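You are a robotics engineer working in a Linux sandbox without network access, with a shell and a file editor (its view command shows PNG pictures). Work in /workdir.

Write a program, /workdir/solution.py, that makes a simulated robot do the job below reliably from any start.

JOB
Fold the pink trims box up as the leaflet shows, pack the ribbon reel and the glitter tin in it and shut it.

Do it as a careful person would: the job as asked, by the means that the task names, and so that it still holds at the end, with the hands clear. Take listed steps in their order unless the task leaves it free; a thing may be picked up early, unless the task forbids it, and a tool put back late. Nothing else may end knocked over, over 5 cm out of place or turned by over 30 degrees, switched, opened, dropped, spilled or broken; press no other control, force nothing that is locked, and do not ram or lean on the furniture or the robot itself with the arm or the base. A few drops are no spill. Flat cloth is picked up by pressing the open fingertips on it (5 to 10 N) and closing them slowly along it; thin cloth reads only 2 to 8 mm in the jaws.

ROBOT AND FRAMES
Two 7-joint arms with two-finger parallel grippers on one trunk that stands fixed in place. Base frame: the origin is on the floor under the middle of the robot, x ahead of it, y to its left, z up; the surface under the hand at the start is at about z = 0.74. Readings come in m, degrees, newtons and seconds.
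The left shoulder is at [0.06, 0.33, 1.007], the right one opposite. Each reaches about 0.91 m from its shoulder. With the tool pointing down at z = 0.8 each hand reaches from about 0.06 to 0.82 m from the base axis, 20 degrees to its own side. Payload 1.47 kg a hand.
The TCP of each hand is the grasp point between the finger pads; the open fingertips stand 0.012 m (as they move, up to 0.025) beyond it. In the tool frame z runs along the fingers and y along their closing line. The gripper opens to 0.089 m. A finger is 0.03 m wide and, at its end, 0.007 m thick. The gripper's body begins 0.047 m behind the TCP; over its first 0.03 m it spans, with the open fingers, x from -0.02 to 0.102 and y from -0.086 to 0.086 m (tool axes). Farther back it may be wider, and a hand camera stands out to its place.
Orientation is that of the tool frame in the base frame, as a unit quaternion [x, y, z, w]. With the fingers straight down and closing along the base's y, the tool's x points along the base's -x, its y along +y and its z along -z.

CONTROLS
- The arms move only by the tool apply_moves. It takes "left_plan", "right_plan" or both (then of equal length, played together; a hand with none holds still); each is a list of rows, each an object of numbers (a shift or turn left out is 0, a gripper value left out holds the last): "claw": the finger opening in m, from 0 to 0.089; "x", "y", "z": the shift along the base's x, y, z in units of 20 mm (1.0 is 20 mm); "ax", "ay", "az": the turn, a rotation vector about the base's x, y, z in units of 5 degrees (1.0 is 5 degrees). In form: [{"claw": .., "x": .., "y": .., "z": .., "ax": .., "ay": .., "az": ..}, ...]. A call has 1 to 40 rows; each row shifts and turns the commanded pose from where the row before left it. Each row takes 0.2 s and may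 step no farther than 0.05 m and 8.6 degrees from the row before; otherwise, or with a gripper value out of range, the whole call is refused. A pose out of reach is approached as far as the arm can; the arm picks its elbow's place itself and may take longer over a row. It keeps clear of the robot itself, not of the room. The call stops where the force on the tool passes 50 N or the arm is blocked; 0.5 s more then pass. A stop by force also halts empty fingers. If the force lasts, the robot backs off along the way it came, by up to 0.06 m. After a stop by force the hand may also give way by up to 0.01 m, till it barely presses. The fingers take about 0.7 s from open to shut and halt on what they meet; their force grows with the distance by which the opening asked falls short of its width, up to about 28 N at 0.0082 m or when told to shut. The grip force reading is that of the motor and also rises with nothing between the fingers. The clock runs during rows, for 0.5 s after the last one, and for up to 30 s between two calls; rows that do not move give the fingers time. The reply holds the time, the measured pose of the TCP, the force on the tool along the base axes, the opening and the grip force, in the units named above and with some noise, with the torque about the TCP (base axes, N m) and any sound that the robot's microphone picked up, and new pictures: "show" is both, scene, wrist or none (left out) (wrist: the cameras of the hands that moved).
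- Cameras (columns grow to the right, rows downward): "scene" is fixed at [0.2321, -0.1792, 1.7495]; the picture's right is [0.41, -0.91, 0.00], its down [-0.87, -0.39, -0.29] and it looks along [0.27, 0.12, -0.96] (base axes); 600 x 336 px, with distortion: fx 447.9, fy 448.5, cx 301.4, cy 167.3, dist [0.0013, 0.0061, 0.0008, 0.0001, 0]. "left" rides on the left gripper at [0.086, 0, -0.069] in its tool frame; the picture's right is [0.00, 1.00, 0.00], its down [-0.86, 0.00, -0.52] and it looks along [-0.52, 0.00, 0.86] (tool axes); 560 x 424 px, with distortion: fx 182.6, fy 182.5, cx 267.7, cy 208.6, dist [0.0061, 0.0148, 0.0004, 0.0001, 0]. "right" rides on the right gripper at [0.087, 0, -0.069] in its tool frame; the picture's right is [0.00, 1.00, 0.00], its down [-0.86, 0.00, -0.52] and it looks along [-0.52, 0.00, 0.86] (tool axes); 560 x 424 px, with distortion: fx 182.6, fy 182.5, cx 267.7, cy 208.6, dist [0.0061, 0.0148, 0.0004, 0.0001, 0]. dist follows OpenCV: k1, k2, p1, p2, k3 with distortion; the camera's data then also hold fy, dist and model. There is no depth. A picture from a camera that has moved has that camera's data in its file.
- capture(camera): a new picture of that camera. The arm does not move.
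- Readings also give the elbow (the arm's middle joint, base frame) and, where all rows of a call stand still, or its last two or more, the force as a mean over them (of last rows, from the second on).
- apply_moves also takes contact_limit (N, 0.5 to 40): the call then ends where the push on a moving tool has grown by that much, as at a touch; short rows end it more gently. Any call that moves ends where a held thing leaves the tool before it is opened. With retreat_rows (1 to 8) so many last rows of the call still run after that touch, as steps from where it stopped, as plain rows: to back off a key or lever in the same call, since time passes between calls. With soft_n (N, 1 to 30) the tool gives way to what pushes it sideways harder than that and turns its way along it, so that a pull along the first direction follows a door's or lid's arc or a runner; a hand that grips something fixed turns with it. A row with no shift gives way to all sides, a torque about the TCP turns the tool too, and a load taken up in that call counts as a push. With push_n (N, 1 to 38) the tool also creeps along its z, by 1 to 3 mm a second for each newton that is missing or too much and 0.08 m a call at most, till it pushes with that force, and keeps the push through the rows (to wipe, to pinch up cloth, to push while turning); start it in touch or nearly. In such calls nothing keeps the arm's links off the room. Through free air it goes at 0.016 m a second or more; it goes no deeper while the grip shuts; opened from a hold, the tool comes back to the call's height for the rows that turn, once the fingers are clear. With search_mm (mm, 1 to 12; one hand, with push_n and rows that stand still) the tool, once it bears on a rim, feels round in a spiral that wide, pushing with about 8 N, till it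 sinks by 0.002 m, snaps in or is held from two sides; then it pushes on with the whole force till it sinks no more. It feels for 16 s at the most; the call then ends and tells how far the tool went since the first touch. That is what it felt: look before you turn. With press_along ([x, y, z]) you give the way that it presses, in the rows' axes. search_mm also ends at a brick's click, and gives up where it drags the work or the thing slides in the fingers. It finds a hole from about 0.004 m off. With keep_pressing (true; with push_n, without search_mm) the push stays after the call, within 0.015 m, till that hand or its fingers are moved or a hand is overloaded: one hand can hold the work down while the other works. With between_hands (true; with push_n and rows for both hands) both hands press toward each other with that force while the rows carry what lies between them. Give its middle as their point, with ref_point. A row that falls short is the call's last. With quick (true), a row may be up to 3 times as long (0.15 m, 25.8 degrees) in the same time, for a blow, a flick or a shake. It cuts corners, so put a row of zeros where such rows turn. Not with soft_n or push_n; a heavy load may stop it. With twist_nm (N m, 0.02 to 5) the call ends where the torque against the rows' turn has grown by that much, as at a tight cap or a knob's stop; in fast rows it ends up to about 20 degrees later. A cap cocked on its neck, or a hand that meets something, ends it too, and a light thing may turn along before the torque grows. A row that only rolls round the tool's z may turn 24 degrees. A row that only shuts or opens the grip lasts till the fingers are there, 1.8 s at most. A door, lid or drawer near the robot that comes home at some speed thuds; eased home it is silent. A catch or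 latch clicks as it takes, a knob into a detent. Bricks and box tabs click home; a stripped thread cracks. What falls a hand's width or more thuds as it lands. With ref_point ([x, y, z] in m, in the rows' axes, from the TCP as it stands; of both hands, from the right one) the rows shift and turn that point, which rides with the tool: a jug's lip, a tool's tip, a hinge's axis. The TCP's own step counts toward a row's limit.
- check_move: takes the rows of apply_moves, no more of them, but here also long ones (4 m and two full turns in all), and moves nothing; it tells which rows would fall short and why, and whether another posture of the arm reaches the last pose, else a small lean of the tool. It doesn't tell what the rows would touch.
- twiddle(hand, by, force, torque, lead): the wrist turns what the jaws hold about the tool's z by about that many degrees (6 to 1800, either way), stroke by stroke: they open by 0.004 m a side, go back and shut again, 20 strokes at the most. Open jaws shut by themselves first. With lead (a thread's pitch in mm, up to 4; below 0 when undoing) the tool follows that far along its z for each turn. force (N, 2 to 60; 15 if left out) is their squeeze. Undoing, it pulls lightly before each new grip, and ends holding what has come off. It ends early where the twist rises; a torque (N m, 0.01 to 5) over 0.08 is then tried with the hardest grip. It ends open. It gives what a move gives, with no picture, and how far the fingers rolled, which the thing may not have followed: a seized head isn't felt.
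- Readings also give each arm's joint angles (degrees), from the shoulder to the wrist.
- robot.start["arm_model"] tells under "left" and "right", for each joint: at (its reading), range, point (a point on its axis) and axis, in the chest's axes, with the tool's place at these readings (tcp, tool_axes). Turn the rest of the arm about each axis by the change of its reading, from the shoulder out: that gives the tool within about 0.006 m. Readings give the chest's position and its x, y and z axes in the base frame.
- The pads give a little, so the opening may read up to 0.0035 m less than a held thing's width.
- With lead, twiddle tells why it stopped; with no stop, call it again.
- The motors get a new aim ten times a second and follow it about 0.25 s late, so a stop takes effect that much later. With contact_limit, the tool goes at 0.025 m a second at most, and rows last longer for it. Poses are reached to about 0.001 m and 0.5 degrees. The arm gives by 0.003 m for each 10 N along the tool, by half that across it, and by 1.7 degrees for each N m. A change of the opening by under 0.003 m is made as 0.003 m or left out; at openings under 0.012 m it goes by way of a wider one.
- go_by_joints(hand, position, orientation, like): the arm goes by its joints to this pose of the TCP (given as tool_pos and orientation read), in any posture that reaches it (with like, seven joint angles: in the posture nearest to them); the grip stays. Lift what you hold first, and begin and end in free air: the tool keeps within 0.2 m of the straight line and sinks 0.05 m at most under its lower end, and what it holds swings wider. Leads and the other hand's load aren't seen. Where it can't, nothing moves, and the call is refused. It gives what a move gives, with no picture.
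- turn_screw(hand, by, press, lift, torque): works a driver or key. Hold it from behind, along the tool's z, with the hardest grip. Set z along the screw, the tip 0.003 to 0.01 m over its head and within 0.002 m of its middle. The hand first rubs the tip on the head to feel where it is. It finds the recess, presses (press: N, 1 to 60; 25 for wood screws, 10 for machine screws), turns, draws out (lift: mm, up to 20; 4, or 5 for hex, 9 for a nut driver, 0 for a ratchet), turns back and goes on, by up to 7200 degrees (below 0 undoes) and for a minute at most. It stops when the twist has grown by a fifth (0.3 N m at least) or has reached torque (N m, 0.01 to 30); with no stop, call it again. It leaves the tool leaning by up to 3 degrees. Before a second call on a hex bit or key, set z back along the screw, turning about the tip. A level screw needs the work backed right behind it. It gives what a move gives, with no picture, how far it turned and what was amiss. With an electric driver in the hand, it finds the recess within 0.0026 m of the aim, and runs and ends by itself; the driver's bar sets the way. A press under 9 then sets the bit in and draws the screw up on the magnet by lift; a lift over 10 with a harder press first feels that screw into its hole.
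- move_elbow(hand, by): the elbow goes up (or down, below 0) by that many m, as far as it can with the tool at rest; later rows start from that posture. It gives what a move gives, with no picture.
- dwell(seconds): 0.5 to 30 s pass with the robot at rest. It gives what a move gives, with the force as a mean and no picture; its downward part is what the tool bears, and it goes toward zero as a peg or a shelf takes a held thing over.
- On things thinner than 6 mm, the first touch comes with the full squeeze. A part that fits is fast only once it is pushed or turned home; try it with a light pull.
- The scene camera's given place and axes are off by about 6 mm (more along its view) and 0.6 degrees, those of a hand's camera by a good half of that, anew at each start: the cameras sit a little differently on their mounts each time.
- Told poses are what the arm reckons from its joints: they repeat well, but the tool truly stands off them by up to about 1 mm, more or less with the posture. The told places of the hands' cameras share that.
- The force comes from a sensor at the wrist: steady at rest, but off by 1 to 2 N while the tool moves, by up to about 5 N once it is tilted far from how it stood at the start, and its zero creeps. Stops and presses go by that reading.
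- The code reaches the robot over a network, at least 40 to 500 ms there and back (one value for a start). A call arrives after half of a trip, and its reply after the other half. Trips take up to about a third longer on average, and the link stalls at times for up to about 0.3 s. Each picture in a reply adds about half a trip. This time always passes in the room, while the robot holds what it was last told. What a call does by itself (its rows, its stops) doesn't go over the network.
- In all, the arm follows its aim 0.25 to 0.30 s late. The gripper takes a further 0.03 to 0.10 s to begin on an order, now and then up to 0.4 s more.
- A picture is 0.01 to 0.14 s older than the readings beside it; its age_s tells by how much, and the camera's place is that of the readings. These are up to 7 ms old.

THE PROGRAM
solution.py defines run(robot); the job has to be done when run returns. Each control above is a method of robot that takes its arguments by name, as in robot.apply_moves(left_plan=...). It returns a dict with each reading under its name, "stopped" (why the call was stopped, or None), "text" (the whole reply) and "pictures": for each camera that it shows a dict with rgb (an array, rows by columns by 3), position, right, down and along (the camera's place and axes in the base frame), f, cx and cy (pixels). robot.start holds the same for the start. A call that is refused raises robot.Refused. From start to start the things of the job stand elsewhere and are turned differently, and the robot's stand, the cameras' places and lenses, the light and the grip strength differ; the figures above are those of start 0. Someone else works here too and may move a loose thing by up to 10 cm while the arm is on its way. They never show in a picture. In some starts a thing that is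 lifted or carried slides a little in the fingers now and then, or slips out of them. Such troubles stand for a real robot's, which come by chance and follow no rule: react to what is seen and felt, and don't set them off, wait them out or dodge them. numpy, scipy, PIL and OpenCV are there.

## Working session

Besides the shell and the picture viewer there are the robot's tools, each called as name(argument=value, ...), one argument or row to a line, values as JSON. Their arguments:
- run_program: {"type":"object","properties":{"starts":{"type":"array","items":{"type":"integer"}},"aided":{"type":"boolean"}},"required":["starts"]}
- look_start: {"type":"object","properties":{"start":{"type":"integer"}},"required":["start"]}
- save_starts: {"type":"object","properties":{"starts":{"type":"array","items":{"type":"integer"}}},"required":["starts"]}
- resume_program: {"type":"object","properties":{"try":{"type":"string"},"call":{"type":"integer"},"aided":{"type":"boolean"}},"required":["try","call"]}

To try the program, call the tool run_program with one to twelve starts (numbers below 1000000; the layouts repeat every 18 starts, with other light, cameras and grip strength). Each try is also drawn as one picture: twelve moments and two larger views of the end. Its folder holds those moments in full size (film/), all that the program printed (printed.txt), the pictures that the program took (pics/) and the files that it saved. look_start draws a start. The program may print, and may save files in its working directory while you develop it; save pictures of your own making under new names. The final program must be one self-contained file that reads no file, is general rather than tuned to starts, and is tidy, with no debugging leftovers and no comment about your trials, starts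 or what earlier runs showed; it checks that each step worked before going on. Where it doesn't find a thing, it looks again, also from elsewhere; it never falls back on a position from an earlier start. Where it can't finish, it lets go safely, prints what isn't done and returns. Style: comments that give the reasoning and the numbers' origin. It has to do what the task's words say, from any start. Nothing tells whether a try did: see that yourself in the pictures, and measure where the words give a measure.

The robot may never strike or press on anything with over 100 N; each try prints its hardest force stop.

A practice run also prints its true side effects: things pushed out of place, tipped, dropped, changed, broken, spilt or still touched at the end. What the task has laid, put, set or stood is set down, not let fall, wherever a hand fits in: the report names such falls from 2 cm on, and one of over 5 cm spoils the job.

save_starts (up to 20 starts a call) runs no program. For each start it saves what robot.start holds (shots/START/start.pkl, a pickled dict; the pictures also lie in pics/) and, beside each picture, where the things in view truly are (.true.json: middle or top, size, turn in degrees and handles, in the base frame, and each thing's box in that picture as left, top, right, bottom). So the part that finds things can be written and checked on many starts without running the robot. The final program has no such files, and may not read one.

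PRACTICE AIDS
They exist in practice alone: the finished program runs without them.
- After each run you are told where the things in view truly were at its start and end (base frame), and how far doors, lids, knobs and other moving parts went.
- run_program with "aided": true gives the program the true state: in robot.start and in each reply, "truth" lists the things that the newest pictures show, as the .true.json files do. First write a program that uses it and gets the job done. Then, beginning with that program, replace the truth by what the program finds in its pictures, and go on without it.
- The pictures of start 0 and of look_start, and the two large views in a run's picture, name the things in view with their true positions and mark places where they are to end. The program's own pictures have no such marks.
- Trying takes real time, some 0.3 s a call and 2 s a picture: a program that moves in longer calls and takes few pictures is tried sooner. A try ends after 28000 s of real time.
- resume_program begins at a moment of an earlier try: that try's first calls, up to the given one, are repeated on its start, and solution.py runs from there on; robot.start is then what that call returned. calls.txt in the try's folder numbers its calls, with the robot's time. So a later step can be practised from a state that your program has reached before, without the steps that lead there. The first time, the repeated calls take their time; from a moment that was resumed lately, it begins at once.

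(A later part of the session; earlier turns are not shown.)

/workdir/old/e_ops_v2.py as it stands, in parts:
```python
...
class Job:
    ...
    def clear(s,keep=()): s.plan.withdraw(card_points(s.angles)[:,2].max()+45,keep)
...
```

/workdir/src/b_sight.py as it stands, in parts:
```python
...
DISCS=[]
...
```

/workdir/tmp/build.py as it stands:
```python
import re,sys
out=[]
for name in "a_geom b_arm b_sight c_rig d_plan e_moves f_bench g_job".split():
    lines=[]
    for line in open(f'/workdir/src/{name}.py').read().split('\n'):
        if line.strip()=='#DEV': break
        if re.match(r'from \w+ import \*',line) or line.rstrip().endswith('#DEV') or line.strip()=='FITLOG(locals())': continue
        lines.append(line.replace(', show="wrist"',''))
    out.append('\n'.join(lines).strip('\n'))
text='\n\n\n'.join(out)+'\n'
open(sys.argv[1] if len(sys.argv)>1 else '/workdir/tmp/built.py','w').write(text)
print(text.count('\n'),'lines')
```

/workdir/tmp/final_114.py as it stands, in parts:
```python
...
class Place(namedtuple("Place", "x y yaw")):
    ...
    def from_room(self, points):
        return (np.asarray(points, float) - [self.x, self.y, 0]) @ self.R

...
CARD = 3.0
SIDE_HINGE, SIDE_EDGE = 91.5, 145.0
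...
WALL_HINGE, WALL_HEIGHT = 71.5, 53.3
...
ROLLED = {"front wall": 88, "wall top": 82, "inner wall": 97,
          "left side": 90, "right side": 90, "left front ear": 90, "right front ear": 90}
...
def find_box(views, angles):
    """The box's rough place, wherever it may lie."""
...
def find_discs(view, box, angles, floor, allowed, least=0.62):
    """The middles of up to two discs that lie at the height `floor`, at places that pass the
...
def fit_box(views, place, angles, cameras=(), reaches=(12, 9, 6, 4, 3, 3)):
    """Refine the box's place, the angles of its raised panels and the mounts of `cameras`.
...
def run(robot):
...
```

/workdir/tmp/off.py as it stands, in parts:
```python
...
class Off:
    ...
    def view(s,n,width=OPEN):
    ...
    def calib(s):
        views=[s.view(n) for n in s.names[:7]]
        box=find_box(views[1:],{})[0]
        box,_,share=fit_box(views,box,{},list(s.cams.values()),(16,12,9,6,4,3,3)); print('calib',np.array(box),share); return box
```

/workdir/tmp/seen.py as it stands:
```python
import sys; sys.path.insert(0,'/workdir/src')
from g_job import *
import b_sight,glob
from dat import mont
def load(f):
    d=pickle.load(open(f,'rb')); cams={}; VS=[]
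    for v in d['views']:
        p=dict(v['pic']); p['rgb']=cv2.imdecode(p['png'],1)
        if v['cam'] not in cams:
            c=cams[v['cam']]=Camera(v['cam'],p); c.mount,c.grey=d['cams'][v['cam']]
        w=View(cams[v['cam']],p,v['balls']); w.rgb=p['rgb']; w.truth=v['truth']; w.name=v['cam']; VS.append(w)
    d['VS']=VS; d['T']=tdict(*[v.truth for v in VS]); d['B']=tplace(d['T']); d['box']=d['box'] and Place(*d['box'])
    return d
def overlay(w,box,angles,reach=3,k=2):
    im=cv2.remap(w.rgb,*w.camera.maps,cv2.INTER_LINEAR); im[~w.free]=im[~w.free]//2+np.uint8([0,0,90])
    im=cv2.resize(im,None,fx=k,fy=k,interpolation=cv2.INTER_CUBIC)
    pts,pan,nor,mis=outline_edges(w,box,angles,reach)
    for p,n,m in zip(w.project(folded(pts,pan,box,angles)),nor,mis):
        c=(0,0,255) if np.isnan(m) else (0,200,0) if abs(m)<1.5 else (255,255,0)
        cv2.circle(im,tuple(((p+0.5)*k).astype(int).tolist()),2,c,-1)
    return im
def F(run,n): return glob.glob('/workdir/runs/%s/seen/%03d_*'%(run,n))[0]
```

View /workdir/m.png

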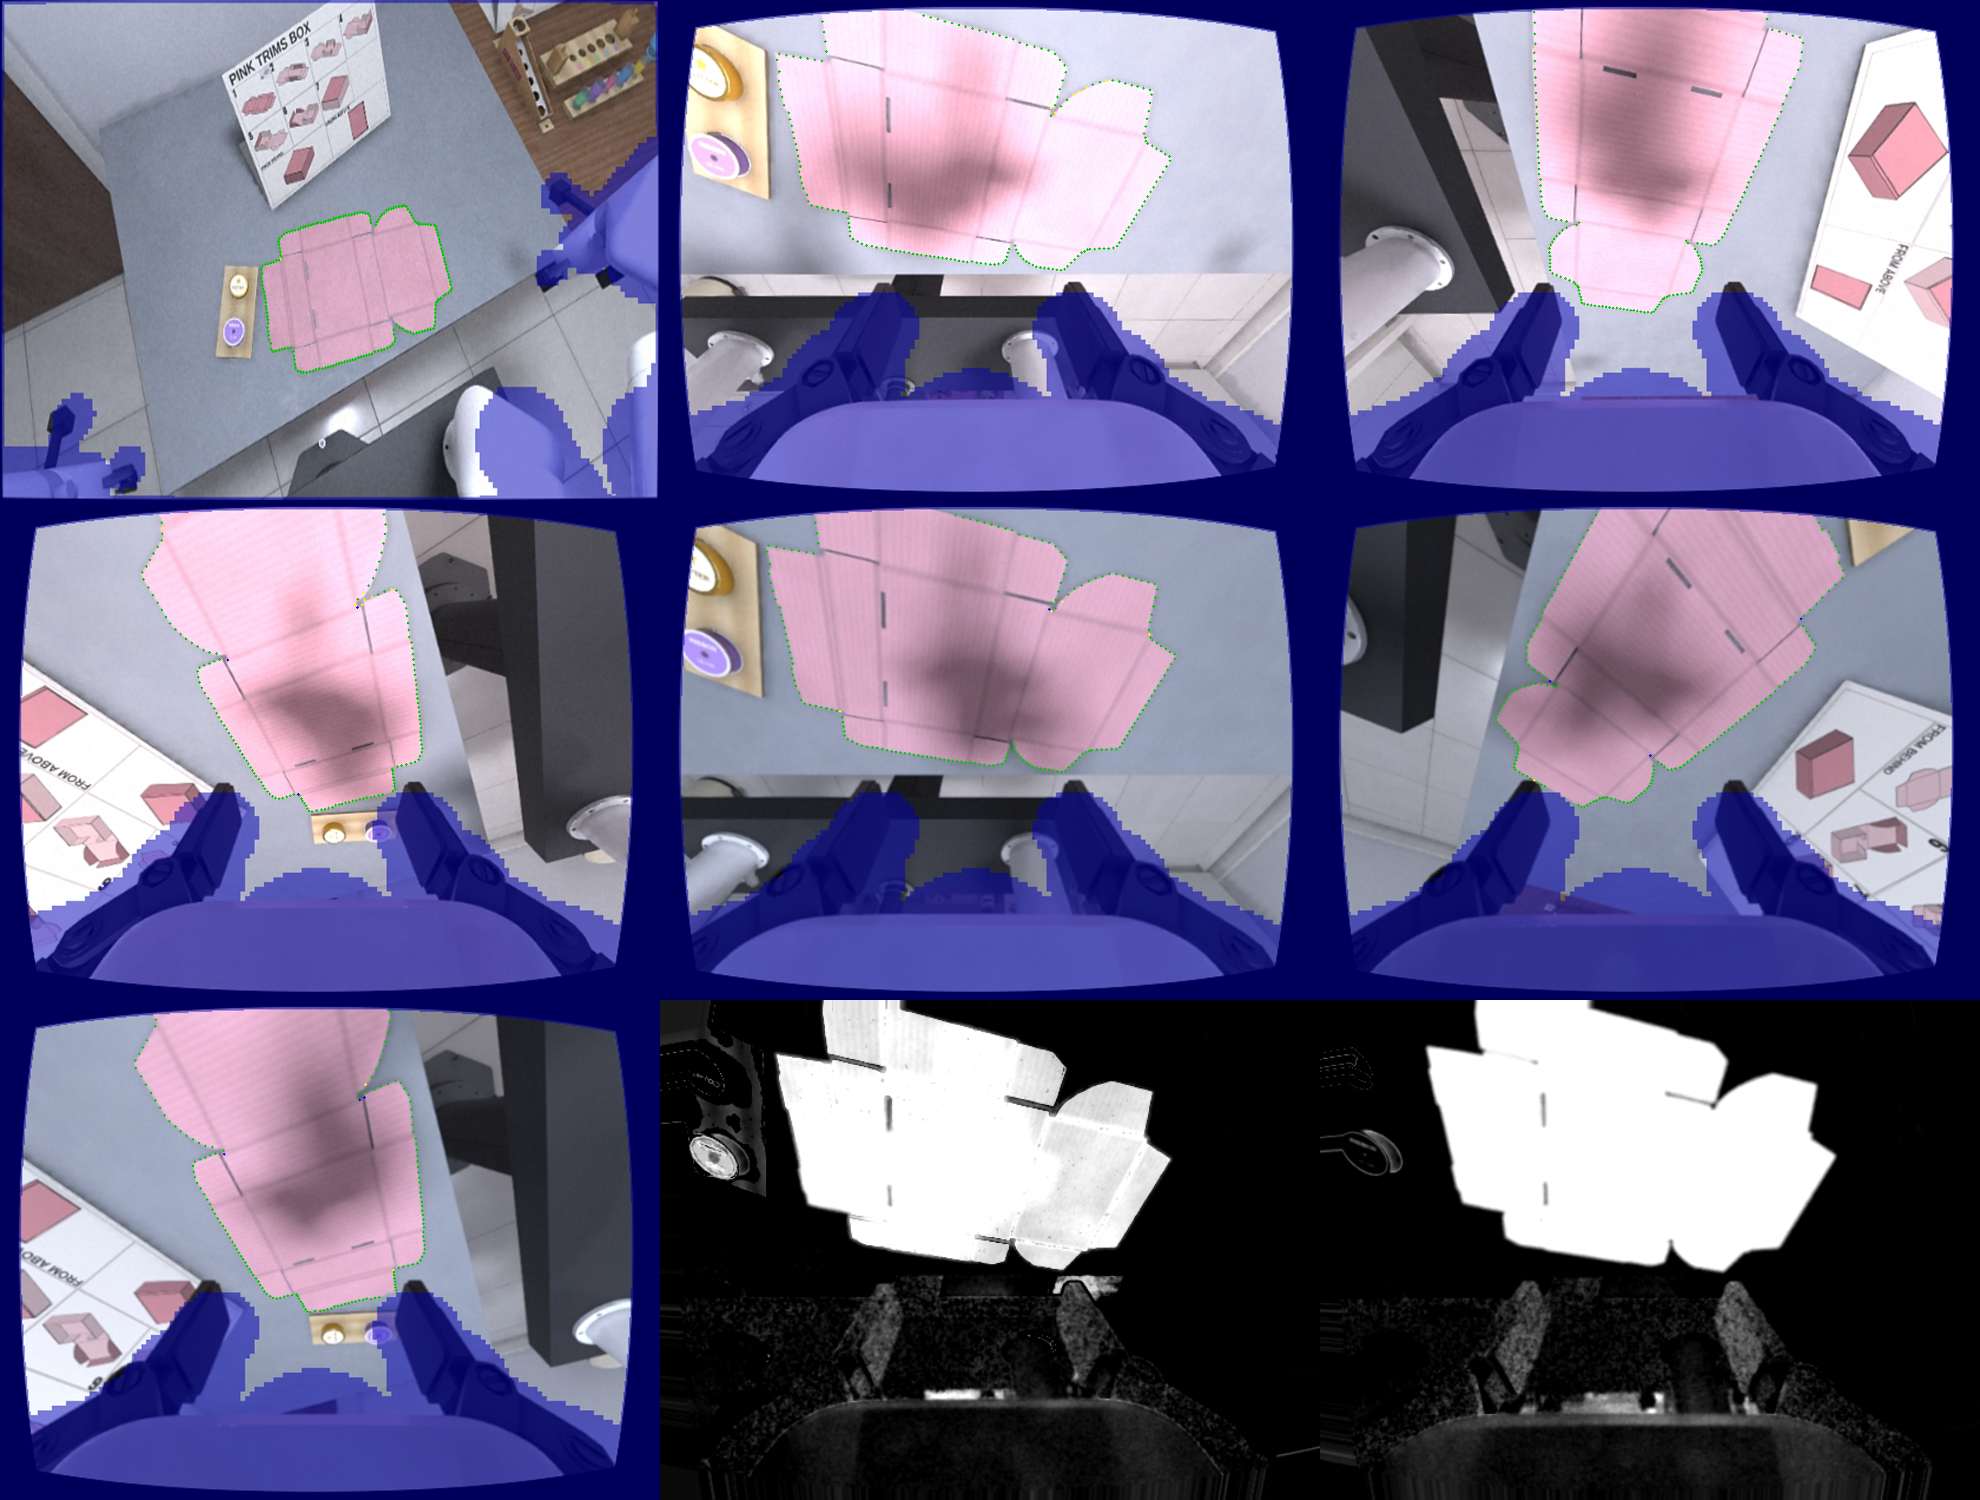

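```bash
cd /workdir/tmp; cat > odisc.py <<'E'
from off import *
import off,seen,importlib.util
sp=importlib.util.spec_from_file_location('old','/workdir/tmp/final_114.py'); old=importlib.util.module_from_spec(sp); sp.loader.exec_module(old)
new=b_sight.View; n=0; worst=[]
if sys.argv[1]=='a':
  for f in sorted(glob.glob('/workdir/runs/*/seen/*discs_packed*')):
    d=pickle.load(open(f,'rb')); im=cv2.imdecode(d['views'][0]['pic']['png'],1)
    if (im[80:300,120:420,0]>244).mean()<0.004: continue
    r=[]
    for seen.View in(old.View,new):
        d=load(f); box=d['box']; DISCS.clear()
        inb=lambda p:(np.abs(box.from_room(p)[:, :2]) < [SIDE_HINGE - 15, WALL_HINGE - 15]).all(1)
        find_discs(d['VS'][0],box,d['angles'],CARD,inb,0.35); r.append(' '.join('%.2f'%s for _,s in DISCS))
    print(f[14:26],f[-20:-17],*r,sep=' | ',flush=True)
else:
  for run in('103_start524','094_start408','094_start415','103_start521','113_start535'):
    if not os.path.isdir('/workdir/runs/'+run): run='102'+run[3:]
    res=[]
    for off.View in(old.View,new):
        o=Off(run,532); o.calib(); r=[]
        A={**ROLLED,'left back ear':93,'right back ear':93,'left lid wing':95,'right lid wing':95,'lid flap':77}
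        sc=[i for i,n in enumerate(o.names) if 'scene' in n]
        for i in sc[-5:-2]:
            vs=[o.view(n) for n in o.names[i:i+2]]; box=find_box(vs,A)[0]; box,B,share=fit_box(vs,box,A); DISCS.clear()
            inb=lambda p:(np.abs(box.from_room(p)[:, :2]) < [SIDE_HINGE - 15, WALL_HINGE - 15]).all(1)
            find_discs(vs[1],box,B,CARD,inb,0.35); r.append(o.names[i+1]+' %.2f: '%share+' '.join('%.2f'%s for _,s in DISCS))
        print(run,*r,sep=' | ',flush=True)
E
(timeout 150 python odisc.py a > r1.txt 2>&1 &  timeout 150 python odisc.py b > r2.txt 2>&1; wait); cat r1.txt; grep -v calib r2.txt
```

```text
060_start5/s | 368 | 1.00 0.07 | 1.00 0.07
060_start5/s | 389 | 1.00 1.00 | 1.00 1.00
062_start0/s | 354 | 1.00 0.07 | 1.00 0.07
062_start11/ | 395 | 0.10 0.10 | 0.10 0.10
062_start13/ | 372 | 0.11 0.11 | 0.11 0.11
062_start2/s | 349 | 1.00 0.13 | 1.00 0.13
062_start2/s | 370 | 1.00 0.98 | 1.00 0.98
062_start4/s | 369 | 0.06 0.06 | 0.06 0.06
062_start4/s | 390 | 0.99 0.16 | 0.99 0.16
063_start17/ | 345 | 0.03 0.03 | 0.03 0.03
063_start17/ | 366 | 1.00 0.09 | 1.00 0.09
063_start17/ | 386 | 1.00 1.00 | 1.00 1.00
063_start5/s | 408 | 1.00 1.00 | 1.00 1.00
066_start198 | 345 | 0.14 0.14 | 0.14 0.14
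066_start198 | 387 | 1.00 0.99 | 1.00 0.99
066_start199 | 371 | 0.99 0.15 | 0.99 0.15
066_start201 | 331 | 0.08 0.08 | 0.08 0.08
066_start201 | 373 | 1.00 0.99 | 1.00 0.99
066_start202 | 396 | 0.99 0.15 | 0.99 0.15
066_start211 | 364 | 0.07 0.07 | 0.07 0.07
066_start211 | 385 | 1.00 0.11 | 1.00 0.11
066_start211 | 406 | 1.00 1.00 | 1.00 1.00
069_start221 | 453 | 0.12 0.12 | 0.12 0.12
069_start221 | 474 | 1.00 0.29 | 1.00 0.29
069_start221 | 498 | 1.00 0.64 | 1.00 0.64
069_start223 | 410 | 0.13 0.13 | 0.13 0.13
069_start223 | 431 | 0.54 0.34 | 0.54 0.34
069_start223 | 455 | 0.11 0.11 | 0.11 0.11
069_start223 | 476 | 1.00 0.08 | 1.00 0.08
069_start223 | 525 | 1.00 0.14 | 1.00 0.14
069_start224 | 393 | 1.00 0.17 | 1.00 0.17
069_start224 | 413 | 0.87 0.82 | 0.87 0.82
069_start225 | 437 | 0.11 0.11 | 0.11 0.11
069_start225 | 452 | 0.15 0.15 | 0.15 0.15
069_start225 | 473 | 1.00 0.16 | 1.00 0.16
069_start231 | 341 | 0.11 0.11 | 0.11 0.11
077_start308 | 348 | 0.99 0.08 | 0.99 0.08
103_start524 | 522_right 0.98: 1.00 0.12 | 543_right 0.98: 1.00 0.99 | 558_right 0.98: 1.00 1.00
103_start524 | 522_right 0.98: 1.00 0.12 | 543_right 0.98: 1.00 0.99 | 558_right 0.98: 1.00 1.00
094_start408 | 432_left 0.99: 0.98 0.11 | 452_left 0.98: 0.99 0.96 | 468_left 0.98: 1.00 0.97
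094_start408 | 432_left 0.98: 0.98 0.11 | 452_left 0.98: 0.99 0.96 | 468_left 0.98: 1.00 0.97
094_start415 | 408_left 0.97: 1.00 0.16 | 429_left 0.97: 1.00 1.00 | 444_right 0.97: 1.00 0.98
094_start415 | 408_left 0.97: 1.00 0.16 | 429_left 0.97: 1.00 1.00 | 444_right 0.97: 1.00 0.98
102_start521 | 404_left 0.96: 0.13 0.13 | 425_left 0.96: 1.00 0.11 | 445_left 0.97: 1.00 1.00
102_start521 | 404_left 0.96: 0.13 0.13 | 425_left 0.96: 1.00 0.11 | 445_left 0.97: 1.00 1.00
113_start535 | 401_left 0.98: 0.13 0.13 | 422_left 0.97: 0.99 0.10 | 443_left 0.97: 1.00 0.99
113_start535 | 401_left 0.98: 0.14 0.14 | 422_left 0.97: 0.99 0.11 | 443_left 0.97: 1.00 0.99
```

```bash
cd /workdir; python tmp/build.py solution.py; awk 'length>120' solution.py; grep -n "Dev\.\|SAY\|truth\|OUTER" solution.py; python -c "import solution"; cp solution.py tmp/final_114.py; rm -rf src_114; cp -r src src_114
```

```text
1900 lines
```

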